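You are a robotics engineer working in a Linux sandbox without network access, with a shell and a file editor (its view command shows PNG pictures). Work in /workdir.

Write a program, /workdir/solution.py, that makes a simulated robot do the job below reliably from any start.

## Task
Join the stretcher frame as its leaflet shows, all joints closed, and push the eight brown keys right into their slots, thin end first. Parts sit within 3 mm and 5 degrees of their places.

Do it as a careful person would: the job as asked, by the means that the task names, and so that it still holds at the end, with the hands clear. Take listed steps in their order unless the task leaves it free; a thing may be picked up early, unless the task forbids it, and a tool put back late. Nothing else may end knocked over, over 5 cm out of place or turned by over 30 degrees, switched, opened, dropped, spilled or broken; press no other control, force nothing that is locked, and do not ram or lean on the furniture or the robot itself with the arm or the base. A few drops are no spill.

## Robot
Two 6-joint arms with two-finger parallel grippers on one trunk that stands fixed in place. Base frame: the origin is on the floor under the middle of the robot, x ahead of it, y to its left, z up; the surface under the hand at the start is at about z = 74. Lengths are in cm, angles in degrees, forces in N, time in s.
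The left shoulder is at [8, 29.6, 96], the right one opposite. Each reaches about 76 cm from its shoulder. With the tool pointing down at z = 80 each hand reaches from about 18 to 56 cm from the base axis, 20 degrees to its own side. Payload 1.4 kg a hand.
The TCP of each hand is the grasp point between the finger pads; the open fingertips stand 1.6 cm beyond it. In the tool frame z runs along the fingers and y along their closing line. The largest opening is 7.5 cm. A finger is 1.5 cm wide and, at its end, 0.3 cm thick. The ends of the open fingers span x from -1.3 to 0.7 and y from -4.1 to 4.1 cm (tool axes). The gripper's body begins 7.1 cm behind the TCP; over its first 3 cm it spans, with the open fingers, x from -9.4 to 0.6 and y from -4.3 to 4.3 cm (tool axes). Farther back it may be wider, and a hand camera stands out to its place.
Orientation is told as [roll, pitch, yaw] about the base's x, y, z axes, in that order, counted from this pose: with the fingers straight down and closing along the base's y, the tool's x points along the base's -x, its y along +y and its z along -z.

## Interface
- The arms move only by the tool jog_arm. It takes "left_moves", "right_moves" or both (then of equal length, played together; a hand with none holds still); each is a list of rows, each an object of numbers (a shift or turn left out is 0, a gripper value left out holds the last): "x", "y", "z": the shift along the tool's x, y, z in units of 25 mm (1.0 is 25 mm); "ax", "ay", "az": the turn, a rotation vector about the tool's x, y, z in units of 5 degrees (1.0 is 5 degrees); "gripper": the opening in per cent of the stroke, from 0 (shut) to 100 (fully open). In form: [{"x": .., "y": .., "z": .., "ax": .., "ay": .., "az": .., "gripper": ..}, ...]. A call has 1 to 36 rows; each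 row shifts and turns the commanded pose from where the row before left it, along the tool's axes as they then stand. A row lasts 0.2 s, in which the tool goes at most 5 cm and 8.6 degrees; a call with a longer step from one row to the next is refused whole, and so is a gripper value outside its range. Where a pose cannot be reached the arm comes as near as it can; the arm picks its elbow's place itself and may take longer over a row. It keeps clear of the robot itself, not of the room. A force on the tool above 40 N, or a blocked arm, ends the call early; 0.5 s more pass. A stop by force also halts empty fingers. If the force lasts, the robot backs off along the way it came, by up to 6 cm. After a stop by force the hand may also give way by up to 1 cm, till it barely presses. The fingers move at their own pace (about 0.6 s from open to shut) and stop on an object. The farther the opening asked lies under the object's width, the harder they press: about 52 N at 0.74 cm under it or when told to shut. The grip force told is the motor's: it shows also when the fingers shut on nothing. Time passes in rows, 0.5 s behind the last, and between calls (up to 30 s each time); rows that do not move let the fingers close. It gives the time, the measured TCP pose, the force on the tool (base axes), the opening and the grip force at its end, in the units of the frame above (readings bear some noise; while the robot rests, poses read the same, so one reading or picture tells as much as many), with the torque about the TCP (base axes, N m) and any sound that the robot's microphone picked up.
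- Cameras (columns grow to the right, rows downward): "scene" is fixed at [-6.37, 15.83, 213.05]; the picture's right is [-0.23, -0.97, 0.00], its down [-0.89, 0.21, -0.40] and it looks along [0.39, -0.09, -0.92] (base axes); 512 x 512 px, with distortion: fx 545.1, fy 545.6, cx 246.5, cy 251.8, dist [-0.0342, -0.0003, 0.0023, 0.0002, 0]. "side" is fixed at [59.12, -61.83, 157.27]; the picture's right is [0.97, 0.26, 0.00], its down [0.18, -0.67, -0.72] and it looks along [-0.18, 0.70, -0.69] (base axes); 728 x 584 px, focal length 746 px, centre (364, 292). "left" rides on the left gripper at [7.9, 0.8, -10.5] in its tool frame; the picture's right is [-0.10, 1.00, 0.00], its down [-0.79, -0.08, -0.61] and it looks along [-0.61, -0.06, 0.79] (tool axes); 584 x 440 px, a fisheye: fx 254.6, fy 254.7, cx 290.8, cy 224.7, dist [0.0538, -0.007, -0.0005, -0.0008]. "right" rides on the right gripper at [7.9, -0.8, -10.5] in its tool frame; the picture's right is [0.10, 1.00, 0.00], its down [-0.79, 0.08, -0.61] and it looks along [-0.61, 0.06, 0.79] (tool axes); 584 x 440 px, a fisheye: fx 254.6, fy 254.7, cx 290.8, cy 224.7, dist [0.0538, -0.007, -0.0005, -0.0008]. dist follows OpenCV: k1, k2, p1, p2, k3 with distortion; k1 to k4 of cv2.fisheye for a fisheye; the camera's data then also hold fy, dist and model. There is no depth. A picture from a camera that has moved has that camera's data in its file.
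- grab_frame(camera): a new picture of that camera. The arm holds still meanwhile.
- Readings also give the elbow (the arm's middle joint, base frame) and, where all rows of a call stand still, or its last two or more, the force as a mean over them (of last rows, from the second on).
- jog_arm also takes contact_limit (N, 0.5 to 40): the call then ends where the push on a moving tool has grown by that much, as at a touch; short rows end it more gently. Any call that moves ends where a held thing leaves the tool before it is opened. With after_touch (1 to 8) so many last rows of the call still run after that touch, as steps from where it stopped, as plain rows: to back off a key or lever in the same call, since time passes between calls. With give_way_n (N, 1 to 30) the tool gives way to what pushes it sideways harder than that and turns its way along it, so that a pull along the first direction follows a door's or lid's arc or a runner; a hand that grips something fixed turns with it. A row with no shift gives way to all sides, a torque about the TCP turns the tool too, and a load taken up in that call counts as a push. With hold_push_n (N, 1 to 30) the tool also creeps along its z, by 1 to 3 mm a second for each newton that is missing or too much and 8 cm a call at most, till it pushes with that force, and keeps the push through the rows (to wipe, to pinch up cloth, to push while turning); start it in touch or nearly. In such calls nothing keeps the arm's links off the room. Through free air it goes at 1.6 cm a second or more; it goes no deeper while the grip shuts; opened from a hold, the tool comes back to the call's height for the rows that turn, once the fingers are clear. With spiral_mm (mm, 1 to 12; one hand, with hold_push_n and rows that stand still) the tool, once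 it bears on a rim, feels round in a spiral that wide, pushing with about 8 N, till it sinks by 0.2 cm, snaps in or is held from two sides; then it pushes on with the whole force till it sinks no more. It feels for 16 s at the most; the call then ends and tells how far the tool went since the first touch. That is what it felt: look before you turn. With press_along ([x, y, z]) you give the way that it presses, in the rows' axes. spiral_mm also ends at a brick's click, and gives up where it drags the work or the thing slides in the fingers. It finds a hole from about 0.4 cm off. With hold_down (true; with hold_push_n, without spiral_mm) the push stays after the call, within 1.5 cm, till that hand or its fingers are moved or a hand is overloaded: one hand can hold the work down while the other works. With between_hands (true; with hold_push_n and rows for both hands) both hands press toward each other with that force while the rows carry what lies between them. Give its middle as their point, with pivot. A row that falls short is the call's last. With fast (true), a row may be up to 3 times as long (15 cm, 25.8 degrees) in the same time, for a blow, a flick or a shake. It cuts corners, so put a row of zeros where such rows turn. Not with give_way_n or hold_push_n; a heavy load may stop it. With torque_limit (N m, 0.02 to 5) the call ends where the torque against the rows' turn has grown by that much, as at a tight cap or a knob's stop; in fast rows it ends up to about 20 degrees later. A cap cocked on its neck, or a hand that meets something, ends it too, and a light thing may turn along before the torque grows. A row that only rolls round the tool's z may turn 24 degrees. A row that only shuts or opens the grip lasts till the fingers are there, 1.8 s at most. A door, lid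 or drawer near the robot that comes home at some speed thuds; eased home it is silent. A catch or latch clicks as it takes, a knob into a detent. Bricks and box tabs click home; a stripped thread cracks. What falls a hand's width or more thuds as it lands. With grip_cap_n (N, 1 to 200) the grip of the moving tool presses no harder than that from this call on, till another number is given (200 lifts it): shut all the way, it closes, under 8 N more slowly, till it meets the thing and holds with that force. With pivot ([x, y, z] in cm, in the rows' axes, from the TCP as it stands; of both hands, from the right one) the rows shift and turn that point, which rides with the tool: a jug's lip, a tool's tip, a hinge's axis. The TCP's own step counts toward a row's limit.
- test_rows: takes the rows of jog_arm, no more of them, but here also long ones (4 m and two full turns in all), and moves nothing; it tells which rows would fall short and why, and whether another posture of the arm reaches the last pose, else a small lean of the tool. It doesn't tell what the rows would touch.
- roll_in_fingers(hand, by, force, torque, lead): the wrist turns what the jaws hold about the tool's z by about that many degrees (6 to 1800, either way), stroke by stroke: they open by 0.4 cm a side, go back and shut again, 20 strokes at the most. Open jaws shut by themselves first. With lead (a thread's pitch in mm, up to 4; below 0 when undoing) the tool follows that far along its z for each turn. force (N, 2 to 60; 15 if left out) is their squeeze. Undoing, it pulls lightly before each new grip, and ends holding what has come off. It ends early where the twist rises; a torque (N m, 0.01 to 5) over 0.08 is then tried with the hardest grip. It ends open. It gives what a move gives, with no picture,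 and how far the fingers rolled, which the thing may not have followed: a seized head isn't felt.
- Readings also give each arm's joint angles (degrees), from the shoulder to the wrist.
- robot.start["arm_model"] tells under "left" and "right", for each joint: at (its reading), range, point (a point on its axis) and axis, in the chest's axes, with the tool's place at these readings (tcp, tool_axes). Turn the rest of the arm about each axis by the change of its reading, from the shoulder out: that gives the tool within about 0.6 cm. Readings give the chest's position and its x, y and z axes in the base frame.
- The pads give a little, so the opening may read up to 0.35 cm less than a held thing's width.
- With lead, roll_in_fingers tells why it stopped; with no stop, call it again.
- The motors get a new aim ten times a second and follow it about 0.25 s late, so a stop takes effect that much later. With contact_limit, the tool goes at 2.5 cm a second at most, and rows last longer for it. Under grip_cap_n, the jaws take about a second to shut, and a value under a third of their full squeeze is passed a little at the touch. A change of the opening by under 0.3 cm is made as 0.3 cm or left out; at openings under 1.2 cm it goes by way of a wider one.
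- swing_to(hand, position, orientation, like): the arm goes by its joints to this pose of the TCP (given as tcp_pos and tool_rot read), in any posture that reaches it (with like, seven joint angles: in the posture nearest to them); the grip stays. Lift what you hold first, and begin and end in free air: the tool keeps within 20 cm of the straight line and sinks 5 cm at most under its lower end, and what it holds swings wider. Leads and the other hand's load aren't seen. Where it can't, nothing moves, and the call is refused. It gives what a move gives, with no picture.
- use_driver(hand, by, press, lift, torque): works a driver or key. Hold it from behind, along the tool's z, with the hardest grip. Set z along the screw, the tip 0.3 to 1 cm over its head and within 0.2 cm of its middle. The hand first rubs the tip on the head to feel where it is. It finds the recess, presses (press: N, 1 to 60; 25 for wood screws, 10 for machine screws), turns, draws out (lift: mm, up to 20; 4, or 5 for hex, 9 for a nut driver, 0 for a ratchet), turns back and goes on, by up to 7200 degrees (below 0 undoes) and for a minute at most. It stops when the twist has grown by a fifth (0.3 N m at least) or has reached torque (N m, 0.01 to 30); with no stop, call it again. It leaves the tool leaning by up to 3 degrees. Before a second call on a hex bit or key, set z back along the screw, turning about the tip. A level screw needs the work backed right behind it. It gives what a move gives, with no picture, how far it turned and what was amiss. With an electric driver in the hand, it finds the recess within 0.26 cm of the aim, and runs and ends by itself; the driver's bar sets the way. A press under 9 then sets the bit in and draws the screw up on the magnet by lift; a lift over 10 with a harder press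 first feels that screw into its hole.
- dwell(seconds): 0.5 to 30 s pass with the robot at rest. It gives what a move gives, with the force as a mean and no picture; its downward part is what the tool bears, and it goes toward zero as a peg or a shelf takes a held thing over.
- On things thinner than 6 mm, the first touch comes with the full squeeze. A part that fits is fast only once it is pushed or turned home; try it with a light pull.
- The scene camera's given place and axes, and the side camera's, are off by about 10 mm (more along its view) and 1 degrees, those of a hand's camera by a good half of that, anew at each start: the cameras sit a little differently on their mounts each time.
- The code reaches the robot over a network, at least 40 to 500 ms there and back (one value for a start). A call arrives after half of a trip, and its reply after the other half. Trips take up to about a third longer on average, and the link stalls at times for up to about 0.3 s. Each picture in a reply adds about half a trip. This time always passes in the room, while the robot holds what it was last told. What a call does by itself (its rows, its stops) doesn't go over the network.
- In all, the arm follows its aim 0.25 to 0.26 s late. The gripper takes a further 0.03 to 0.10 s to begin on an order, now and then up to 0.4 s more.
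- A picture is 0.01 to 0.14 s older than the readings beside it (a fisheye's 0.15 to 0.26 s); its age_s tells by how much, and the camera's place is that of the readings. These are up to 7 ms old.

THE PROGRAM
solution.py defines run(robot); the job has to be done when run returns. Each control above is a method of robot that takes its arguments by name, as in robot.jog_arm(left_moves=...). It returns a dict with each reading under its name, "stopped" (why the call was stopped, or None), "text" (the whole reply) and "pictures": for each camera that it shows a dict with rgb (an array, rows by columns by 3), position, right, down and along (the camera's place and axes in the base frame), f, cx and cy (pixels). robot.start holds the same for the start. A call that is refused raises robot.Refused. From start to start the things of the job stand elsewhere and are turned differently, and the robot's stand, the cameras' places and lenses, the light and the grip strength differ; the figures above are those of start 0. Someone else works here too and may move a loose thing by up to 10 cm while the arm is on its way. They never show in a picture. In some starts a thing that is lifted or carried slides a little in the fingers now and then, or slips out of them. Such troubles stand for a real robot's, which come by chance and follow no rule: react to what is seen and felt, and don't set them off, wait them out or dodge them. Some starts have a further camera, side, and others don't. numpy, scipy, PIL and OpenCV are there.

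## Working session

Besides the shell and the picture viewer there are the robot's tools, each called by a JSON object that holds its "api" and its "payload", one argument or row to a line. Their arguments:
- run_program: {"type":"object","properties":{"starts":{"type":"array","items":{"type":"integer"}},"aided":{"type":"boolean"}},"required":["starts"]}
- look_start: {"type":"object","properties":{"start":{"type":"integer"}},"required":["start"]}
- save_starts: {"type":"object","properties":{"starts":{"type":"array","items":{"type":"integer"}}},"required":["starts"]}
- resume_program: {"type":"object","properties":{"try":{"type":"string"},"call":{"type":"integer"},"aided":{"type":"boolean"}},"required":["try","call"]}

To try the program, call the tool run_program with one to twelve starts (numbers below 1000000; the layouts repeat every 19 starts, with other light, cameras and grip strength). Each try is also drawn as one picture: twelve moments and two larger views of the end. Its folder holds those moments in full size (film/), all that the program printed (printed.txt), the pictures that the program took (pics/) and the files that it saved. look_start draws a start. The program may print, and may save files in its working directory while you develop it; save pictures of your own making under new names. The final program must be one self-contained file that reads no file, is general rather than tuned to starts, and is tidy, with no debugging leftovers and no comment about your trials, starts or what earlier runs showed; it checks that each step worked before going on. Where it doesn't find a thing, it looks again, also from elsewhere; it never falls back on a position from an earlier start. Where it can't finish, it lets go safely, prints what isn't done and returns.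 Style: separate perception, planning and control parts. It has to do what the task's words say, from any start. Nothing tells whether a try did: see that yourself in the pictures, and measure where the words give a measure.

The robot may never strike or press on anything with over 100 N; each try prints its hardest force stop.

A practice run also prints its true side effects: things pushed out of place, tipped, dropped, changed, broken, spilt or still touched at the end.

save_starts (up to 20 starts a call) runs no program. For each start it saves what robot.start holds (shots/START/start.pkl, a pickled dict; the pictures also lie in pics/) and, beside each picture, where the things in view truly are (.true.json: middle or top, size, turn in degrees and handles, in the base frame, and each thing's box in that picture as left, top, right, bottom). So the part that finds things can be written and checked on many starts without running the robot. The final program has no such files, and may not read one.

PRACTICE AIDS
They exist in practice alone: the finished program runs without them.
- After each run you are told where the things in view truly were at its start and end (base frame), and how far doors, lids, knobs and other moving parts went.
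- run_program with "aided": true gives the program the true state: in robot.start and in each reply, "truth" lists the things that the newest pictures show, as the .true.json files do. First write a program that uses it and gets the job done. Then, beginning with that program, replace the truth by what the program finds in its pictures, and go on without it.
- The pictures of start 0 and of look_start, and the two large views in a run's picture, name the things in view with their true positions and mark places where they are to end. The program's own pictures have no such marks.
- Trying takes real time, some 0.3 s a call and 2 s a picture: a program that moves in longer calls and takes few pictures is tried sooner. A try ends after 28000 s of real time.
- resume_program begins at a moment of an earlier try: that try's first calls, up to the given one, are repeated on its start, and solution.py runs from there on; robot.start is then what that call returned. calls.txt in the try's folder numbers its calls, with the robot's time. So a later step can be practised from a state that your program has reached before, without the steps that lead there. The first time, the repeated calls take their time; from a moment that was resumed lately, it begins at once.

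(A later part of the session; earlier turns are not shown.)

```bash
cd /workdir && cat src/70_arm.py src/75_skills.py
```

```text
# ======================================================================================
# Control: one arm
# ======================================================================================

FULL_OPENING, FULL_FORCE = 7.5, 200.0
LEAST_ELBOW = 33.0


class Arm:
    """Moves one tool to true poses; it keeps track of the pose that the motors are told to hold."""

    def __init__(self, robot, world, name):
        self.robot, self.world, self.name = robot, world, name
        self.model = world.hands[name]
        self.command = self.model.reading

    @property
    def tool(self):
        return self.model.tool

    @property
    def opening(self):
        return self.model.opening

    @property
    def lead(self):
        """How far the command lies from where the arm has got to."""
        return difference(self.command, self.model.reading)

    @property
    def load(self):
        return next((thing for thing in self.world.things if thing.holder is self.model), None)

    def send(self, rows, **options):
        """Plays rows; it is a setback if the arm stops early or falls short."""
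        for first in range(0, len(rows), 36):
            try:
                reply = self.robot.jog_arm(**{self.name + "_moves": rows[first:first + 36]}, **options)
            except self.robot.Refused as refusal:
                self.command = self.model.reading
                raise Setback(f"a move was refused: {refusal}") from refusal
            self.world.read(reply)
            short = [key for key in reply if "out of reach" in key and any("az" in row for row in rows)]
            stopped = reply["stopped"] or next(iter(short), None)
            if stopped:
                self.command = self.model.reading
                raise Setback(stopped)

    def play(self, commands, speed, turn, opening=None, **options):
        """Takes the command smoothly through a list of poses, at most speed cm and turn degrees a row."""
        knots = [self.command] + commands
        elbows = self.model.kinematics.solve(np.array(knots))[:, 2]
        if elbows[1:].min() < min(LEAST_ELBOW, elbows[0] - 0.5):
            raise Setback("the arm would be stretched")
        steps = [difference(b, a) for a, b in zip(knots, knots[1:])]
        marks = np.cumsum([0] + [max(norm(s[:3]) / speed, norm(s[3:]) / turn, 1e-6) for s in steps])
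        count = int(np.ceil(marks[-1] + min(marks[-1], 3.0)))
        pace = np.minimum(np.minimum(np.arange(1, count + 1), np.arange(count, 0, -1)), 4.0)
        rows, last = [], self.command
        for mark in np.cumsum(pace) / pace.sum() * marks[-1]:
            k = min(np.searchsorted(marks, mark), len(steps)) - 1
            now = nudged(knots[k], steps[k] * (mark - marks[k]) / (marks[k + 1] - marks[k]))
            local = inverse(last) @ now
            values = np.r_[local[:3, 3] / 2.5, rot_vector(local[:3, :3]) / 5.0]
            rows.append(dict(zip(("x", "y", "z", "ax", "ay", "az"), map(float, values))))
            last = now
        if opening is not None:
            rows[0]["gripper"], options["grip_cap_n"] = 100 * min(opening / FULL_OPENING, 1.0), FULL_FORCE
        self.command = commands[-1]
        self.send(rows, **options)

    def move(self, *tools, speed=3.0, turn=7.0, **options):
        """Goes through true tool poses in free air, on straight lines."""
        if norm(self.lead[:3]) > 0.6 or norm(self.lead[3:]) > 2.0:
            self.command = self.model.reading
        self.play([self.model.reading_for(tool) for tool in tools], speed, turn, **options)

    def nudge(self, step, speed=1.0, **options):
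        """Shifts and turns the command by a step in the base frame."""
        self.play([nudged(self.command, np.r_[step, np.zeros(6 - len(step))])], speed, 3.0, **options)

    def steer(self, tool, speed=1.0, shift=0.06, turn=0.5, tries=3, **options):
        """Goes straight to a true pose close by, and works off what the joints' friction leaves.

        The wrist sticks in small turns, which would shift the tool; so these are left out.
        """
        wanted = self.model.reading_for(tool)
        for share in [1.0] + [0.85] * (tries - 1):
            left = difference(wanted, self.model.reading)
            left[3:] *= norm(left[3:]) >= turn
            if norm(left[:3]) < shift and not left[3:].any():
                break
            self.nudge(share * left, speed, **options)

    def shove(self, step, onward=np.zeros(3)):
        """Shifts the tool over the bench against friction: the command goes ahead till the readings have followed.

        In the direction onward the tool may overshoot; it isn't drawn back.
        """
        end = self.model.reading[:3, 3] + step
        for _ in range(14):
            left = (end - self.model.reading[:3, 3]) * (1, 1, 0)
            left -= min(left @ onward, 0) * onward
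            if norm(left) < 0.06 or norm(self.lead[:3]) > 4:
                break
            self.nudge(unit(left) * min(norm(left) + 0.04, 0.5), 0.25)

    def press_to(self, floor, depth):
        """Tells the tool to be under a height as read; the depth holds at 40 cm from the base, nearer the arm is stiffer."""
        radius = norm(self.command[:2, 3] - self.model.kinematics.base[:2])
        self.nudge((floor - depth * min(radius / 40, 1) - self.command[2, 3]) * UP, 0.3)

    def relax(self):
        """Takes back most of the push with which the hand leans on something."""
        lead = self.lead[:3]
        if norm(lead) > 0.25:
            self.nudge(-lead * (1 - 0.15 / norm(lead)))

    def wiggle(self, step, swing, strokes):
        """Shifts the command slowly while it swings up and down, the last time to the side that swing names."""
        swings = [swing * (-1) ** k for k in reversed(range(strokes))] + [0.0]
        self.play([shifted(self.command, step * k / len(swings) + swing * UP) for k, swing in enumerate(swings, 1)], 0.17, 3.0)

    def grope(self, step, sweep, swing):
        """Shifts the command by a step; on the way it swings up and down, and sweeps once to either side."""
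        strokes = np.arange(1, 14)
        ahead = np.interp(strokes, (0, 3, 13), (0, 0.55, 1))
        aside = np.interp(strokes, (3, 5, 9, 11), (0, 1, -1, 0))
        above = np.r_[(-1) ** strokes[:-1], 0]
        self.play([shifted(self.command, way) for way in np.c_[ahead, aside, above] @ (step, sweep, swing * UP)], 0.2, 3.0)

    def grip(self, opening, force=FULL_FORCE):
        """Sets the opening; with opening 0 it squeezes with that force. Gives the opening reached."""
        row = {"gripper": 100 * min(opening / FULL_OPENING, 1.0)}
        self.send([row] + [{"x": 0.0}] * (5 if force < FULL_FORCE else 1), grip_cap_n=force)
        return self.opening


# ======================================================================================
# Control: looking, taking, laying down, sliding and keying
# ======================================================================================

PARKED = {"left": pose((18, 52, 97), TOOL_DOWN), "right": pose((18, -52, 97), TOOL_DOWN)}
LIGHT_GRIP, KEY_GRIP, FIRM_GRIP = 3.0, 12.0, 25.0
TOUCH = 18.0            # a rise in force that friction alone doesn't give
LOWEST_TIP = TABLE_Z + 0.15
HOVER, PRELOAD = 0.3, 0.35      # how high a bar is lined up, and how far under the bench it is then told to be


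def backed_off(tool, height):
    """The tool drawn back along its fingers till their tips are at this height."""
    lowest = hand_at(tool, 4.0)[:, 2].min()
    return tool @ pose((0, 0, -max(height - lowest, 0) / max(-tool[2, 2], 0.5)))


def top_of(thing):
    return thing.pose[2, 3] + thing.shape.half[2]


class Skills:
    """The single acts of the job. Each checks its outcome and raises a Setback if that is wrong."""

    def __init__(self, robot, planner):
        self.planner, self.eyes, self.world = planner, planner.eyes, planner.world
        self.arms = {name: Arm(robot, self.world, name) for name in HANDS}
        self.aimed = []     # the hand and the pose that it was last sent to

    def park(self, *names):
        """Takes hands to the robot's sides, out of the way and out of the fixed camera's view."""
        for arm in map(self.arms.get, names):
            if norm(arm.tool[:3, 3] - PARKED[arm.name][:3, 3]) < 6:
                continue
            if self.eyes.terrain is None:
                arm.move(PARKED[arm.name])
            else:
                arm.move(*self.planner.space().travel(arm.model, PARKED[arm.name], arm.opening))

    def reach(self, name, tool, opening):
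        """Brings an empty hand to a pose."""
        self.park(*(other for other in HANDS if other != name))
        arm = self.arms[name]
        self.aimed = [(arm.model, tool)]
        arm.move(*self.planner.space().travel(arm.model, tool, opening), opening=opening)
        return arm

    def survey(self):
        self.park(*HANDS)
        self.eyes.survey()

    def view(self, points, normal=UP, names=HANDS, height=86.0):
        """Looks at points of a face with a hand's camera."""
        name, tool = self.planner.viewpoint(points, normal, names, height)
        self.reach(name, tool, FULL_OPENING)
        return self.eyes.look(name)

    def hover(self, name, opening, thing, over, tolerance):
        """Brings a hand to the pose that over() gives for the thing, and corrects it by what the camera shows."""
        planned = thing.pose
        arm = self.reach(name, shifted(over(), 1.5 * UP), opening)
        for again in (False, True, True):
            self.eyes.look(name)
            moved = difference(thing.pose, planned)
            if thing.lost or norm(moved[:3]) > 1.2 or norm(moved[3:]) > 10:
                raise Setback("the part has moved")
            off = norm(difference(over(), arm.tool)[:2])
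            arm.steer(over(), shift=0.1, turn=0.5)
            if off < (2 if again else 1) * tolerance:
                break
        return arm

    @staticmethod
    def descend(arm, tool, tolerance):
        for _ in range(2):
            arm.steer(tool, speed=0.8, shift=tolerance, turn=0.6, contact_limit=TOUCH)
            miss = difference(tool, arm.tool)[:3]
            if norm(miss) < 0.4:
                break
            if arm.lead[:3] @ unit(miss) > 0.8:
                raise Setback("the fingers are blocked")

    def take(self, thing, name, hold):
        """Closes a hand on a part."""
        is_key = thing.shape is KEY
        height = top_of(thing) + 0.6
        if thing in self.world.joined and is_key:
            height = BAR_TOP + 0.3
        arm = self.hover(name, hold.opening, thing, lambda: backed_off(thing.pose @ hold.tool, height),
                         0.0 if is_key else 0.3)
        tool = thing.pose @ hold.tool
        self.descend(arm, shifted(tool, max(LOWEST_TIP - hand_at(tool, hold.opening)[:, 2].min(), 0) * UP),
                     0.07 if is_key else 0.15)
        arm.grip(0, KEY_GRIP if is_key else FULL_FORCE)
        self.world.attach(thing, arm.model)
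        self.world.seat(thing, (0.05, 0.05, 0.04, 1, 1, 3) if is_key else (0.04, 0.05, 0.08, 1, 0.5, 0.5))
        if not is_key and (thing.tumbled or not hold.skew):
            self.feel_side(arm)
        self.check_grip(arm)
        return arm

    @staticmethod
    def feel_side(arm):
        """A bar is higher than wide, so the opening tells whether it lies on its side."""
        bar = arm.load
        for shape in (bar.shape.kind, ROLLED[bar.shape.kind]):
            if -0.13 < arm.opening - 2 * shape.core[1] < 0.06:
                bar.tumbled = False
                if shape is not bar.shape:
                    bar.shape = shape
                    raise Setback("the bar lies on another face")

    @staticmethod
    def grips(arm):
        return -0.5 < arm.opening - 2 * arm.load.shape.core[1] < 0.6

    def check_grip(self, arm):
        if not self.grips(arm):
            raise Setback("the part is not between the fingers")

    def look_at_load(self, arm, doubt=0.08):
        """Sees how the part lies in the fingers; it may have slid."""
        self.check_grip(arm)
        thing = arm.load
        self.world.loosen([thing], doubt * np.array([1, 0.25, 1, 5, 20, 5]), arm.tool)
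        if thing not in self.eyes.look(arm.name).seen and thing.shape is not KEY:
            self.set_down(arm, shifted(arm.tool, self.drop_of(thing) * UP), 0.8)
            raise Setback("the part has slid in the fingers")

    def drop_of(self, thing):
        """How far a part in the hand must rise to rest on what is under it."""
        return min(self.planner.space(thing).rise(apply(thing.pose, footprint(thing.shape)), 0.0), 0.0)

    @staticmethod
    def rise_of(arm):
        """How far a key in the hand must rise to clear the bars; a bar stays low."""
        return max(BAR_TOP + 1 - arm.load.pose[2, 3], 0) if arm.load.shape is KEY else 0.0

    def lift(self, arm):
        tool = shifted(arm.tool, (1.5 if arm.load.shape is KEY else 0.9) * UP)
        arm.move(in_reach(arm.model, tool), speed=0.8)
        self.look_at_load(arm)

    def carry(self, arm, path):
        self.aimed = [(arm.model, path[-1])]
        arm.move(*path, speed=2.5, turn=6.0)
        self.look_at_load(arm)

    def lay(self, arm, where):
        """Lowers the part in the hand to a pose on the bench and lets go."""
        thing = arm.load
        tool = where @ inverse(thing.grip)
        tool = shifted(tool, max(LOWEST_TIP - hand_at(tool, arm.opening)[:, 2].min(), 0.04) * UP)
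        arm.steer(shifted(tool, max(thing.pose[2, 3] - where[2, 3], 0.5) * UP), shift=0.1, turn=0.4, tries=2)
        self.set_down(arm, tool, 0.15)

    def set_down(self, arm, tool, doubt):
        """Lowers the hand to a pose, or till the part in it stands, and lets go."""
        thing = arm.load
        try:
            arm.steer(tool, speed=0.8, shift=0.12, turn=0.6, tries=2, contact_limit=TOUCH)
        except Setback:
            doubt = 0.8
        self.let_go(arm)
        self.world.loosen([thing], doubt * np.array([1, 1, 1.5, 13, 13, 20 if thing.shape is KEY else 5]))
        self.world.rest([thing], rest_height(thing.shape))
        self.withdraw(arm, top_of(thing))

    def let_go(self, arm, gap=1.3):
        arm.grip(arm.opening + gap)
        self.world.detach(arm.load)

    def withdraw(self, arm, top):
        """Draws the fingers back from a part, and sees how it lies."""
        arm.move(backed_off(arm.tool, top + 1.5), speed=1.5)
        self.eyes.look(arm.name)

    def pull(self, bar, plan):
        """Lays the shut fingers over a bar's far edge and draws it nearer."""
        arm = self.hover(plan.name, 0.0, bar, lambda: shifted(bar.pose @ plan.hold.tool, 1.3 * UP), 0.2)
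        way = -np.sign(plan.hold.skew) * bar.pose[:3, 1]
        arm.nudge(-1.3 * UP, 0.5)
        self.world.put(bar, plan.result, (1, 1, 0.003, 0.02, 0.02, 6))
        bar.tumbled = True
        arm.nudge(0.5 * way - 1.3 * UP, 0.4)
        arm.nudge(plan.length * way, 0.6)
        arm.nudge(5 * UP)
        self.eyes.look(arm.name)
< truncated lines 327-365 >
...it may have moved as a whole, and each bar by itself."""
        bars = [bar for bar in frame.bars() if not bar.holder]
        self.world.loosen(bars, (0.15, 0.15, 0, 0, 0, 0.4))
        for bar in bars:
            self.world.loosen([bar], (0.1, 0.1, 0, 0, 0, 0.4))

    def slide(self, frame, bar, grasp):
        """Slides a bar that lies before its joints home along the bench."""
        arm = self.take(bar, grasp.name, grasp.hold)
        floor = arm.model.reading[2, 3]
        self.eyes.look(arm.name)
        if frame.entered(bar):
            arm.press_to(floor, PRELOAD)
            self.ease(arm, frame)
        else:
            self.thread(arm, frame, floor)
        for gap in (0.5, 0.0, 0.0):
            before = frame.misfit(bar).gap
            if before > gap + 0.25:
                self.glide(arm, frame, gap)
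                if frame.misfit(bar).gap > max(before - 0.15, 0.7):
                    break
        arm.relax()
        if bar is frame.closing:
            self.square_up(arm, frame)
        else:
            self.straighten(arm, frame)
        self.leave_bar(arm)

    def thread(self, arm, frame, floor):
        """Gets the tenons into the mortises; where one misses, it draws the bar in the hand back and tries anew."""
        bar = arm.load
        for _ in range(2 if bar is frame.closing else 4):
            self.line_up(arm, frame, floor)
            self.ease(arm, frame)
            self.glide(arm, frame, ENTERED - 0.6)
            if not frame.entered(bar) and frame.misfit(bar).gap < ENTERED:
                self.glide(arm, frame, 0.7)
            if frame.entered(bar):
                return
            slack = max(arm.opening - 2 * bar.shape.core[1], 0)
            arm.relax()
            arm.shove((max(TENON_LENGTH + 0.2 - frame.misfit(bar).gap, 0.2) + slack) * frame.stamped.pose[:3, 1])
            arm.relax()
            arm.grip(0)
            self.world.seat(bar, (0.04, 0.02, 0.08, 0.3, 0.5, 0.3))
            self.jolt(frame)
            self.world.loosen(frame.pieces, (0.1, 0.3, 0, 0, 0, 1), frame.stamped.pose)
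            self.look_at_load(arm)
        raise Setback("a tenon does not go in")

    def press(self, frame, bar, grasp, farther):
        """Presses the joined frame shut by one of its long bars, and pushes it so much farther."""
        arm = self.take(bar, grasp.name, grasp.hold)
        self.square_up(arm, frame, farther)
        self.leave_bar(arm)

    def square_up(self, arm, frame, farther=0.0):
        """Pushes the long bar in the hand against the rest, and shifts it along itself till the frame is square."""
        bar = arm.load
        others = [other for other in frame.bars() if other is not bar]
        arm.grip(0, LIGHT_GRIP)
        self.world.seat(bar, (0.04, 0.02, 0.08, 0.3, 0.5, 0.3))
        self.settle(arm)
        push = max(frame.widest_gap(), 0) + 0.1 + farther
        for _ in range(5 + int(farther)):
            arm.shove(bar.pose[:3, :3] @ (frame.racking(), min(push, 1.0), 0), bar.pose[:3, 1])
            self.settle(arm)
            self.world.shift(others, max(-frame.misfit(frame.closing).gap, 0) * bar.pose[:3, 1])
            frame.link_pieces()
            self.world.loosen(others, (0.15, 0.2, 0, 0, 0, 0.6), bar.pose)
            for piece in frame.pieces:
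                self.world.loosen([piece], (0.05, 0.1, 0, 0, 0, 1.0), piece.pose)
            self.jolt(frame)
            self.eyes.look(arm.name)
            push = max(push - 1.0, 0.05)
            if any(other.lost for other in others):
                raise Setback("the frame has moved")
            if abs(frame.racking()) < 0.08 and push < 0.1:
                break
        arm.relax()

    def leave_bar(self, arm):
        bar = arm.load
        self.let_go(arm)
        self.world.loosen([bar], (0.05, 0.05, 0.1, 1, 1, 0.3))
        self.world.rest([bar], BAR_Z)
        self.withdraw(arm, BAR_TOP)

    def line_up(self, arm, frame, floor):
        """Sets the bar in the hand down right before its joints. floor is the height read while it lies on the bench."""
        bar, bias = arm.load, 0.0
        for _ in range(3):
            for _ in range(3):
                where = shifted(frame.mouth(bar), HOVER * UP - bias * frame.stamped.pose[:3, 0])
                arm.steer(where @ inverse(bar.grip), speed=0.6, turn=0.4)
                self.look_at_load(arm, 0.02)
                if abs(frame.off_line(bar) + bias) < 0.08:
                    break
            aimed = frame.off_line(bar)
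            arm.press_to(floor, PRELOAD / (2 if bar is frame.closing else 1))
            self.settle(arm)
            if abs(frame.off_line(bar)) < 0.12:
                break
            bias = np.clip(frame.off_line(bar) - aimed, -0.2, 0.2)
            arm.nudge((PRELOAD + HOVER) * UP)

    def ease(self, arm, frame):
        """Loosens the grip, so that the bar lies flat on the bench whatever the wrist does.

        A piece is then kept pressed down lightly; the closing bar is left free, to be pushed by one finger.
        """
        bar = arm.load
        if bar is frame.closing:
            self.let_go(arm, 0.4)
            self.world.rest([bar], BAR_Z)
            way, slack = -frame.stamped.pose[:3, 1], arm.opening / 2 - bar.shape.half[1]
            arm.nudge((slack + 0.1) * way + HOVER * UP, 0.2)
            self.world.shift([bar], max((arm.tool - bar.pose)[:3, 3] @ way - slack, 0) * way)
            self.world.attach(bar, arm.model)
            self.world.loosen([bar], (0.02, 0.05, 0, 0, 0, 0.3), arm.tool)
        else:
            arm.grip(0, LIGHT_GRIP)
            self.settle(arm)

    def settle(self, arm):
        self.world.loosen([arm.load], (0.015, 0.02, 0.1, 1, 2, 0.3), arm.tool)
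        self.world.rest([arm.load], BAR_Z)

    def step_to(self, arm, where):
        """The level step of the tool that takes the bar in it to a pose."""
        return difference(where @ inverse(level(arm.load.pose, BAR_Z)) @ arm.tool, arm.tool)

    def glide(self, arm, frame, gap):
        """Moves the bar in the hand over the bench till it is this far from home, and sees where it has got to."""
        bar, stamped = arm.load, frame.stamped
        way, across = -unit(stamped.pose[:3, 1] * (1, 1, 0)), unit(stamped.pose[:3, 0] * (1, 1, 0))
        for _ in range(10):
            step, misfit = self.step_to(arm, frame.place_of(bar, gap)), frame.misfit(bar)
            ahead = misfit.gap - gap
            if ahead < 0.06:
                break
            stride = 0.25 if misfit.gap > TENON_LENGTH - 0.1 else 0.6
            guided = bar is frame.closing and misfit.gap < TENON_LENGTH - 0.7
            aside = 0 if guided else -0.5 * np.clip(frame.off_line(bar), -0.3, 0.3) * min(ahead / 0.25, 1)
            turn = 0 if bar is frame.closing else 0.4 * step[5]
            arm.nudge(np.r_[min(ahead + 0.05, stride) * way + aside * across, 0, 0, turn], 0.25)
            self.settle(arm)
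        pushed = [other for other in frame.bars() if other is not bar] if bar is frame.closing else [stamped]
        beyond = max(-frame.misfit(bar).gap, 0)
        frame.keep_solid()
        self.world.shift(pushed, beyond * way)
        self.world.loosen(pushed, (0.05, 0.3, 0, 0, 0, 0.8), stamped.pose)
        self.jolt(frame)
        self.eyes.look(arm.name)
        frame.keep_solid()
        if stamped.lost:
            raise Setback("the frame has moved")

    def straighten(self, arm, frame):
        """Swings a piece that is home about its joint till it stands square."""
        piece = arm.load
        for _ in range(3):
            near, far = frame.tenons(piece)
            if abs(far) < 0.07:
                break
            joint = frame.place_of(piece, 0)[:3, 3] - (SHORT_HALF + 1) * frame.stamped.pose[:3, 1]
            swing = pose(joint) @ flat(0, 0, 0, np.degrees(far / (2 * SHORT_HALF + 3.2))) @ pose(-joint)
            arm.nudge(self.step_to(arm, swing @ level(piece.pose, BAR_Z)), 0.3)
            self.settle(arm)

    def aim(self, arm, slot, offset):
        """Brings the tip of the key in the hand to just before its slot; gives the step that is still to be made.

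        The joints stick, so the height that counts is the mean of those after a swing up and a swing down.
        """
        key = arm.load

        def miss():
            return apply(slot.key_at(-0.3), (KEY_HALF, *offset)) - apply(key.pose, (KEY_HALF, 0, 0))

        step = miss()
        for _ in range(3):
            arm.wiggle(step, 0.25, 2)
            first = miss()[2]
            arm.wiggle(np.zeros(3), -0.25, 1)
            self.eyes.look(arm.name)
            step = np.r_[miss()[:2], (first + miss()[2]) / 2]
            if norm(step) < 0.2:
                break
        return step

    def gauge(self, arm, frame, slot):
        """Sees where the key in the hand has got to after it has pushed on a slot's bar."""
        self.jolt(frame)
        self.world.loosen([slot.bar], (0, 0.2, 0, 0, 0, 0.6), slot.bar.pose)
        self.world.loosen([arm.load], (0.05, 0.02, 0.05, 0.5, 2, 0.5), arm.tool)
        self.eyes.look(arm.name)
        self.check_grip(arm)

    def enter(self, arm, frame, slot):
        """Puts the key in the hand part way into its slot, and leaves it there."""
        key = arm.load
        if slot.tip_of(key)[0] < 0:
            ready = slot.key_at(KEY_READY, True)
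            arm.steer(shifted(ready, (key.pose[2, 3] - ready[2, 3]) * UP) @ inverse(key.grip), shift=0.15, turn=1, tries=2)
            self.descend(arm, ready @ inverse(key.grip), 0.15)
        for aside, above in ((0, 0.05), (-0.1, -0.2), (0.1, 0.3)):
            if slot.tip_of(key)[0] <= KEY_CAUGHT:
                self.seek(arm, frame, slot, (aside * (slot.corner or 1) - 0.04 * slot.corner, above))
            if slot.tip_of(key)[0] > KEY_CAUGHT:
                self.follow_slot(arm, frame, slot)
            if slot.holds(key) or not self.draw_out(arm, frame, slot):
                self.leave_key(arm, slot)
                return self.withdraw(arm, BAR_TOP)
            if frame.openness() > 1.2:
                break
        raise Setback("a key does not go in")

    def seek(self, arm, frame, slot, offset):
        """Feels for a slot's mouth with the tip of the key in the hand; a firm grip keeps the key from yielding."""
        key = arm.load
        arm.grip(0, FIRM_GRIP)
        self.look_at_load(arm)
        if norm(apply(inverse(key.grip), FINGERTIPS) - KEY_PINCH) > 0.55 or slot.tilt_of(key) > 4.5:
            raise Setback("the key has shifted in the fingers")
        arm.nudge(self.aim(arm, slot, offset), 0.2)
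        way, aside = slot.key_at(0)[:3, :2].T
        arm.grope(way, 0.4 * aside, 0.42)
        self.gauge(arm, frame, slot)

    def follow_slot(self, arm, frame, slot):
        """Works a key that has found its slot on, for as long as it gains; a light grip lets it follow the slot."""
        key, before = arm.load, 0.0
        arm.grip(0, LIGHT_GRIP)
        depth, _, above = slot.tip_of(key)
        while before + KEY_CAUGHT < depth < KEY_ENTRY - 0.3:
            lower = above - 0.07 - np.clip(above - 0.07, -0.15, 0.15)
            arm.wiggle((KEY_ENTRY + 0.15 - depth) * slot.key_at(0, True)[:3, 0] - lower * UP, 0.18, 5)
            self.gauge(arm, frame, slot)
            before, (depth, _, above) = depth, slot.tip_of(key)

    def draw_out(self, arm, frame, slot):
        """Works the key in the hand back till its tip is clear of the slot; tells whether it has come out."""
        key, before = arm.load, np.inf
        depth = slot.tip_of(key)[0]
        while slot.meets(key) and depth < before - 0.3:
            arm.relax()
            arm.wiggle(-(depth + 1.1) * slot.key_at(0, True)[:3, 0], 0.15 * (depth > KEY_CAUGHT), 3)
            self.gauge(arm, frame, slot)
            before, depth = depth, slot.tip_of(key)[0]
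        return not slot.meets(key) or depth < KEY_STUCK

    def leave_key(self, arm, slot):
        """Lets go of a key that sticks in its slot."""
        key = arm.load
        arm.relax()
        self.let_go(arm, 0.6)
        where = inverse(slot.bar.pose) @ key.pose
        self.world.tie(key, slot.bar, slot.bar.pose @ level(where, 0), (0.1, 0.1, 0.05, 1, 2, 2))

    def squeeze(self, frame, slot, key, grasp):
        """Closes the jaws across a key and its bar, which pushes the key home; tells whether they met the key."""
        spare = (KEY_HOME - slot.tip_of(key)[0]) / 2

        def tool(back):
            return slot.key_at(KEY_HOME) @ pose((-back, 0, 0)) @ grasp.hold.tool

        arm = self.hover(grasp.name, FULL_OPENING, slot.bar, lambda: backed_off(tool(spare), BAR_TOP + 0.5), 0.15)
        self.descend(arm, tool(spare), 0.1)
        arm.steer(tool(0), speed=0.4, tries=1)
        arm.grip(0, 2 * LIGHT_GRIP)
        span = arm.grip(0, FIRM_GRIP)
        arm.grip(span + 1.0)
        self.jolt(frame)
        met = span > KEY_SPAN - 0.5
        if met:
            depth = min(KEY_HOME + KEY_SPAN - span * abs(grasp.hold.tool[0, 1]), KEY_HOME)
            self.world.tie(key, slot.bar, slot.key_at(depth), (0.06, 0.06, 0.03, 1, 1, 2))
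            key.driven = depth > KEY_HOME - 0.15
        else:
            self.world.unsettle(key)
        self.withdraw(arm, BAR_TOP)
        return met

    def recover(self, frame):
        """After a setback: puts down whatever a hand still holds, and raises the hands."""
        for arm in self.arms.values():
            thing = arm.load
            if thing and not self.grips(arm):
                self.world.lose(thing)
                arm.grip(max(arm.opening, 2 * thing.shape.half[1]) + 0.8)
            elif thing:
                self.put_down(arm, frame)
            if hand_at(arm.tool, arm.opening)[:, 2].min() < BAR_TOP + 1:
                if frame:
                    self.jolt(frame)
                try:
                    self.withdraw(arm, BAR_TOP)
                except Setback:
                    arm.move(in_reach(arm.model, shifted(arm.tool, 5 * UP)), speed=1.5)

    def put_down(self, arm, frame):
        thing = arm.load
        for slot in frame.slots if frame and thing.shape is KEY else ():
            if slot.holds(thing) or not self.draw_out(arm, frame, slot):
                return self.leave_key(arm, slot)
        if thing.pose[2, 3] > rest_height(thing.shape) + 0.35:
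            try:
                arm.move(in_reach(arm.model, shifted(arm.tool, (0.5 + self.rise_of(arm)) * UP)), speed=1.5)
                where, path, _ = Route(self.planner, thing).destination(arm.name, False)
                self.carry(arm, path)
                return self.lay(arm, where)
            except Setback:
                if not arm.load or not self.grips(arm):
                    raise
                return self.set_down(arm, shifted(arm.tool, self.drop_of(thing) * UP), 0.3)
        arm.relax()
        self.let_go(arm, 0.8)
        self.world.loosen([thing], (0.3, 0.3, 0.3, 3, 3, 3))
        self.world.rest([thing], rest_height(thing.shape))
```

```bash
cd /workdir && cat src/80_job.py src/65_frame.py
```

```text
# ======================================================================================
# The job
# ======================================================================================

MOST_STEPS = 160
SURE_FACING = 1.5
SEARCH_AREAS = lattice((38, 58), (-25, -5, 15, 35, 50), [TABLE_Z])


class Job:
    """Does, step by step, the first thing on the leaflet that is not yet seen to be done."""

    def __init__(self, robot):
        self.eyes = Eyes(robot)
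        self.world, self.planner = self.eyes.world, Planner(self.eyes)
        self.skills = Skills(robot, self.planner)
        self.tries = Counter()
        self.tip_sides = {}         # to which side each bar that has rolled over is to be tipped
        self.frame = None           # known once the stamped bar lies at the site
        self.checked = False        # nothing was touched since the last look over the whole frame
        self.keying = False         # the frame was seen to be closed, so the keys are next

    def may_try(self, limit, *what):
        self.tries[what] += 1
        return self.tries[what] <= limit

    def run(self):
        try:
            for _ in range(MOST_STEPS):
                try:
                    self.skills.recover(self.frame)
                    steps = (self.find_parts, self.get_acquainted, self.right_bars, self.join, self.key_up, self.close_up)
                    if not any(step() for step in steps):
                        break
                except Setback as setback:
                    self.note(setback)
        except GiveUp as reason:
            print("Stopped:", reason)
        self.finish()

    def note(self, setback):
        self.planner.shunned += self.skills.aimed
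        if not self.may_try(40, "setback"):
            raise GiveUp(setback)

    def find_parts(self):
        for thing in self.world.all:
            if thing.lost and self.may_try(24, "find", thing):
                self.look_for(thing, self.tries["find", thing])
                for other in self.world.things:
                    del self.tries["find", other]
                return True
            if thing.lost and thing.shape is not KEY:
                raise GiveUp("a part can't be found")
        return False

    def look_for(self, thing, turn):
        """Looks for a lost part: by turns where it last was, from the fixed camera, and all over the bench."""
        if turn % 4 == 2 or self.eyes.terrain is None:
            return self.skills.survey()
        last = thing.pose if thing.pose is not None else self.world.rack.pose
        if turn in (1, 3, 5, 9, 13) and last is not None:
            centre = level(last, TABLE_Z)[:3, 3]
        else:
            self.tries["area"] += 1
            centre = SEARCH_AREAS[7 * self.tries["area"] % len(SEARCH_AREAS)]
        view = self.skills.view(centre + lattice((-8, 0, 8), (-8, 0, 8), [0]), height=88.0)
        if thing.lost and thing.shape is KEY and thing.pose is not None and turn > 1:
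            self.topple(thing, self.eyes.stray(view, centre))

    def topple(self, key, stray):
        """Makes a key that leans or stands on its edge lie flat, so that it can be found and taken."""
        if stray is not None and self.may_try(6, "topple", key):
            key.pose, self.checked = stray, False
            self.tries["find", key] = 2
            self.skills.rake(self.frame, *self.planner.rake_for(stray))

    def get_acquainted(self):
        """Looks closely at the parts with both hands, which also shows the arms' errors; then chooses the site."""
        world, eyes = self.world, self.eyes
        if self.planner.site is not None:
            return False
        for name, things in (("right", world.keys), ("left", world.longs + world.pieces)):
            if self.may_try(3, "first looks", name):
                points = np.array([thing.pose[:3, 3] for thing in things if not thing.lost] or [world.rack.pose[:3, 3]])
                self.skills.view(points, names=[name], height=92.0 - 2 * self.tries["first looks", name])
                return True
        for thing in world.longs + world.pieces:
            known = eyes.stamp_known() if thing.shape is LONG else eyes.brace_known()
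            if not known and self.may_try(2, "kind", thing):
                self.skills.view(apply(thing.pose, footprint(thing.shape) * (1, 1, -1)))
                return True
            if self.see_holes(thing, "first"):
                return True
        self.skills.survey()
        self.planner.choose_site()
        return True

    def see_holes(self, bar, occasion):
        """Looks at the face in which a bar's holes are believed to be, unless they were seen."""
        if bar.shape is BRACE or bar.facing >= SURE_FACING or not self.may_try(3, "holes", bar, occasion):
            return False
        holes = bar.shape.holes[np.abs(bar.shape.holes[:, 0]) < CORNER_AT - 1]
        self.skills.view(apply(bar.pose, holes), bar.pose[:3, 1], height=84.0)
        return True

    def right_bars(self):
        """Tips a bar that has rolled onto its side back, to the side from which it came."""
        for bar in self.world.longs + self.world.pieces:
            if bar.shape is bar.shape.kind:
                self.tip_sides.pop(bar, None)
            elif not self.may_try(16, "tip", bar):
                raise GiveUp("a bar lies on its side")
            elif bar not in self.tip_sides:
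                view = self.skills.view(apply(bar.pose, footprint(bar.shape) * (0.7, 1, -1)))
                self.tip_sides[bar] = 1 if holes_on_top(view, bar) else -1
                return True
            else:
                side = self.tip_sides[bar]
                way, zones = self.planner.tipping_for(bar, side)
                for blocker in self.planner.lying_in(zones, bar):
                    return self.bring(blocker, clear=zones)
                return self.bring(bar, [way], finish=functools.partial(self.skills.tip_over, side=side))
        return False

    def join(self):
        """The stamped bar, the short bars, the brace and the other long bar, in this order."""
        world, planner, frame = self.world, self.planner, Frame(self.world)
        stamped, closing = frame.stamped, frame.closing
        frame.keep_solid()
        if self.keying and self.frame and not (self.checked or frame.entered(closing)):
            return self.look_over()
        off = difference(stamped.pose, planner.site)
        begun = any(map(frame.entered, frame.pieces)) and self.frame
        placed = begun or (norm(off[:2]) < (2.0 if self.frame else 0.4) and abs(off[5]) < (6 if self.frame else 1.5))
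        self.frame, world.joined = (frame, frame.bars()) if placed else (None, [])
        world.joined += [key for key in frame.keys if key.host]
        if not begun and closing in planner.lying_in(planner.lanes() + zones_at(LONG, planner.site)):
            return self.bring(closing, [[planner.waiting_place()]])
        if not placed:
            return self.bring(stamped, [[planner.site]])
        if not frame.entered(closing):
            if self.see_holes(stamped, "laid"):
                return True
            for piece in frame.pieces:
                if not frame.lined_up(piece, STAGING_GAP + 1.0):
                    return self.bring(piece, [[frame.place_of(piece, STAGING_GAP)]])
                if not frame.entered(piece):
                    return self.see_holes(piece, "laid") or self.slide(piece)
            if not self.checked:
                return self.look_over()
            piece = frame.astray()
            if piece and self.may_try(3, "straighten", piece, self.tries["slide", closing]):
                return self.slide(piece)
            if not frame.lined_up(closing, planner.wait - FRAME_DEPTH + 4):
                gaps = (planner.wait - FRAME_DEPTH, STAGING_GAP + 0.5)
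                return self.bring(closing, [[frame.place_of(closing, gap)] for gap in gaps])
            return self.see_holes(closing, "laid") or self.slide(closing)
        if not self.keying:
            self.keying = not self.close_up()
            return True
        amiss = frame.openness() > 0.8 or abs(planner.drift(frame)) > 3
        return amiss and self.may_try(16, "press again") and self.press()

    def look_over(self):
        """Looks over the frame, one end after the other."""
        self.skills.jolt(self.frame)
        for side in (1, -1):
            self.skills.view(apply(self.frame.stamped.pose, lattice(side * np.array([13.2, 18.4]), (1.6, 15.2), [1])))
        self.checked = True
        return True

    def close_up(self):
        """Presses the frame shut if a joint is seen to be open."""
        if not self.checked:
            return self.look_over()
        allowed = 0.15 + 0.02 * self.tries["press", self.keying]
        return self.frame.openness() > allowed and self.may_try(5, "press", self.keying) and self.press()

    def press(self):
        self.checked = False
        bar, grasp, farther = self.planner.press_for(self.frame)
        if grasp.blockers:
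            return self.bring(grasp.blockers[0], clear=zones_at(LONG, bar.pose, 1.0))
        self.skills.press(self.frame, bar, grasp, farther)
        return True

    def slide(self, bar):
        frame = self.frame
        if not self.may_try(20, "slide", bar):
            raise GiveUp("a joint does not close")
        self.checked = False
        way = np.array([frame.place_of(bar, gap) for gap in np.linspace(0, frame.misfit(bar).gap, 4)])
        ends = [Zone(where, bar.shape.core[:2] + 0.2) for where in way]
        grasp = self.planner.hold_for([bar.pose, way[0]], holds_for(bar.shape)[0], bar)
        blockers = grasp.blockers + self.planner.lying_in(ends, bar, *frame.pieces, frame.closing)
        if blockers:
            return self.bring(blockers[0], clear=zones_at(bar.shape, way[0]) + zones_at(bar.shape, bar.pose, 1.0))
        self.skills.slide(frame, bar, grasp)
        return True

    def key_up(self):
        """The keys of the long bars, then those of the short bars."""
        frame, planner = self.frame, self.planner
        for number, slot in enumerate(frame.slots):
            key = frame.key_in(slot)
            spare = [key for key in frame.keys if not key.lost and not key.host]
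            if frame.keyed(slot) or not (key or spare) or not self.may_try(10, "slot", number):
                continue
            self.checked = False
            if key and slot.tip_of(key)[0] > KEY_HELD:
                grasp = planner.hold_for([slot.key_at(KEY_HOME)], squeezes_for(slot.corner), slot.bar, *frame.keys)
                if not self.skills.squeeze(frame, slot, key, grasp):
                    self.doubt_key(slot, key)
            elif key:
                grasp = planner.hold_for([key.pose, slot.key_at(KEY_ENTRY, True)], holds_for(KEY)[0], *frame.keys)
                self.skills.enter(self.skills.take(key, grasp.name, grasp.hold), frame, slot)
            else:
                key = min(spare, key=lambda k: norm(k.pose[:2, 3] - slot.key_at(0)[:2, 3]) + 20 * k.pose[2, 3]
                          + 30 * self.tries["take", k])
                self.bring(key, [[slot.key_at(KEY_READY, True), slot.key_at(KEY_ENTRY, True)]],
                           finish=lambda arm, _: self.skills.enter(arm, frame, slot))
            return True
        return False

    def doubt_key(self, slot, key):
        """The jaws have missed a key that was left in its slot: it is looked for there once, then elsewhere."""
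        if self.may_try(1, "missed", key, slot.bar, slot.at):
            self.skills.view(key.pose[None, :3, 3], unit(UP + slot.bar.pose[:3, 1]))
        else:
            self.world.lose(key)

    def bring(self, thing, goals=(), clear=(), finish=None):
        """One step toward getting a part to a goal or, without goals, out of the zones to keep clear.

        At the goal it is laid down, unless finish tells what to do there.
        """
        planner, skills = self.planner, self.skills
        if len(clear) > 12:
            raise GiveUp("the parts block each other")
        if len(goals) and not finish:
            zones = zones_at(thing.shape, goals[0][0])
            for blocker in planner.lying_in(zones, thing):
                return self.bring(blocker, clear=zones)
        route = Route(planner, thing, goals, clear)
        if not np.isfinite(route.onward).any():
            raise Setback("no hand reaches the place for a part")
        most_skew = max(23 - 7 * self.tries["take", thing], 8)
        plan = route.grasp(most_skew)
        if not plan and thing.shape is KEY:
            self.tries["take", thing] += 1
            if self.tries["take", thing] % 2:
                skills.view(thing.pose[None, :3, 3])
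            else:
                skills.drag(thing, *planner.drag_for(thing))
            return True
        plan = plan or planner.pull_for(thing, most_skew)
        if plan.blockers:
            around = [Zone(thing.pose, thing.shape.half[:2] + (2, 5))]
            return self.bring(plan.blockers[0], clear=[*clear, *around])
        if isinstance(plan, Pull):
            skills.pull(thing, plan)
            return True
        self.tries["take", thing] += 1
        arm = skills.take(thing, plan.name, plan.hold)
        skills.lift(arm)
        del self.tries["take", thing]
        where, path, is_goal = route.destination(plan.name, thing.shape is not KEY or not plan.hold.skew)
        skills.carry(arm, path)
        (finish if is_goal and finish else skills.lay)(arm, where)
        return True

    def finish(self):
        """Leaves the hands empty and clear, and tells what is not done."""
        for _ in range(3):
            try:
                self.skills.recover(self.frame)
                self.skills.park(*HANDS)
                break
            except Setback:
                continue
        frame = self.frame
        if not frame or not all(map(frame.entered, frame.homes)):
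            print("Not done: the frame is not joined, and the keys are not in.")
            return
        missing = sum(not frame.keyed(slot) for slot in frame.slots)
        if frame.openness() > 0.3:
            print("Not done: a joint is not closed.")
        if missing:
            print(f"Not done: {missing} of the keys are not right in.")


def run(robot):
    Job(robot).run()
ENTERED = TENON_LENGTH - 0.3        # a joint that is open less than this has its tenon in its mortise
SEAM = 0.05                         # a joint that looks open by no more than this is shut

Misfit = namedtuple("Misfit", "aside gap turn")


class Frame:
    """How far the frame is joined, judged from the believed poses."""

    def __init__(self, world):
        self.world, self.keys = world, world.keys
        self.closing, self.stamped = sorted(world.longs, key=lambda bar: bar.stamp)
        *shorts, brace = sorted(world.pieces, key=lambda piece: piece.shape.kind is BRACE)
        self.homes = {}
        for bars, choices in ((shorts, itertools.permutations(SHORT_HOMES)), ([brace], zip(BRACE_HOMES))):
            self.homes.update(zip(bars, min(choices, key=lambda homes: sum(map(self.distance, bars, homes)))))
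        self.pieces = list(self.homes)
        self.homes[self.closing] = CLOSING_HOME
        self.slots = slots_of([self.stamped, self.closing], sorted(shorts, key=lambda bar: self.homes[bar][0, 3]))

    def distance(self, bar, home):
        step = difference(bar.pose, self.stamped.pose @ home)
        return np.sqrt(norm(step[:2]) + 0.15 * abs(step[5]))

    def place_of(self, bar, gap):
        """A bar's pose this far from home."""
        return level(self.stamped.pose, BAR_Z) @ shifted(self.homes[bar], (0, gap, 0))

    def misfit(self, bar):
        return Misfit(*difference(inverse(self.stamped.pose) @ bar.pose, self.homes[bar])[[0, 1, 5]])

    def lined_up(self, bar, most_gap):
        aside, gap, turn = self.misfit(bar)
        return abs(aside) < 1.5 and -0.6 < gap < most_gap and abs(turn) < 8

    def gap_at(self, piece):
        """How far the joints at a piece's two ends are open together."""
        _, gap, turn = self.misfit(self.closing)
        return gap + np.radians(turn) * self.homes[piece][0, 3]

    def entered(self, bar):
        """Whether the tenons of all joints that this bar closes are in their mortises."""
        if bar is not self.closing:
            return self.lined_up(bar, ENTERED)
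        return self.lined_up(bar, 2 * ENTERED) and all(
            self.entered(piece) and self.gap_at(piece) - self.misfit(piece).gap < ENTERED for piece in self.pieces)

    def tenons(self, piece):
        """How far a piece's tenons lie aside of their mortises: at the stamped bar and at the closing bar."""
        aside, _, turn = self.misfit(piece)
        swing = np.radians(turn) * (SHORT_HALF + TENON_LENGTH)
        return aside + swing, aside - swing

    def astray(self):
        """The piece, if any, whose free tenon the closing bar would miss."""
        far = {piece: self.tenons(piece)[1] for piece in self.pieces}
        worst = max(far, key=lambda piece: abs(far[piece] - np.median([0, *far.values()])))
        if max(far.values()) - min(far.values()) > 0.22 or abs(far[worst]) > 0.45:
            return worst
        return next((piece for piece in self.pieces if self.misfit(piece).gap > 0.7), None)

    def keep_solid(self):
        """Parts can't lie in each other: moves the believed pieces to between the long bars."""
        for piece in filter(self.entered, self.pieces):
            room = self.gap_at(piece) if self.entered(self.closing) else np.inf
            now = self.misfit(piece).gap
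            if not piece.holder:
                self.world.shift([piece], (np.clip(now, 0, max(room, 0)) - now) * self.stamped.pose[:3, 1])

    def mouth(self, bar):
        """The pose from which a bar is slid in: just before the joints that it closes, and in line with them."""
        if bar is not self.closing:
            return self.place_of(bar, TENON_LENGTH + 0.35)
        far = [self.tenons(piece)[1] for piece in self.pieces]
        gap = TENON_LENGTH + 0.35 + max(self.misfit(piece).gap for piece in self.pieces)
        return shifted(self.place_of(bar, gap), (min(far) + max(far)) / 2 * self.stamped.pose[:3, 0])

    def off_line(self, bar):
        """How far a bar's side of the joints that it closes is off their line."""
        if bar is not self.closing:
            return self.tenons(bar)[0]
        return (bar.pose - self.mouth(bar))[:3, 3] @ self.stamped.pose[:3, 0]

    def widest_gap(self):
        return max(map(self.gap_at, self.pieces))

    def racking(self):
        """How far the closing bar lies aside of its place, judged by how the pieces lean."""
        weights = [self.world.deviation(piece)[5] ** -2 for piece in self.pieces]
        return -np.radians(np.average([self.misfit(piece).turn for piece in self.pieces], weights=weights)) * FRAME_DEPTH

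    def openness(self):
        """How far the joined frame is from being shut and square."""
        return np.hypot(max(self.widest_gap() - SEAM, 0), self.misfit(self.closing).aside)

    def link_pieces(self):
        """The pieces follow the long bars: lays the believed ones between the mortises."""
        aside = self.misfit(self.closing).aside
        for piece in self.pieces:
            home = shifted(self.homes[piece], (aside / 2, np.clip(self.misfit(piece).gap, 0, max(self.gap_at(piece), 0)), 0))
            piece.pose = level(self.stamped.pose, BAR_Z) @ home @ flat(0, 0, 0, -np.degrees(aside / FRAME_DEPTH))
        self.world.carry()

    def key_in(self, slot):
        return next((key for key in self.keys if key.host is slot.bar and abs(slot.tip_of(key)[1]) < 2), None)

    def keyed(self, slot):
        """Whether a slot's key was felt to go home, and has not been seen to come out again."""
        key = self.key_in(slot)
        return key is not None and key.driven and slot.tip_of(key)[0] > KEY_HOME - 0.4

    def bars(self):
        """The bars that are in the frame."""
        return [self.stamped] + list(filter(self.entered, self.homes))
```

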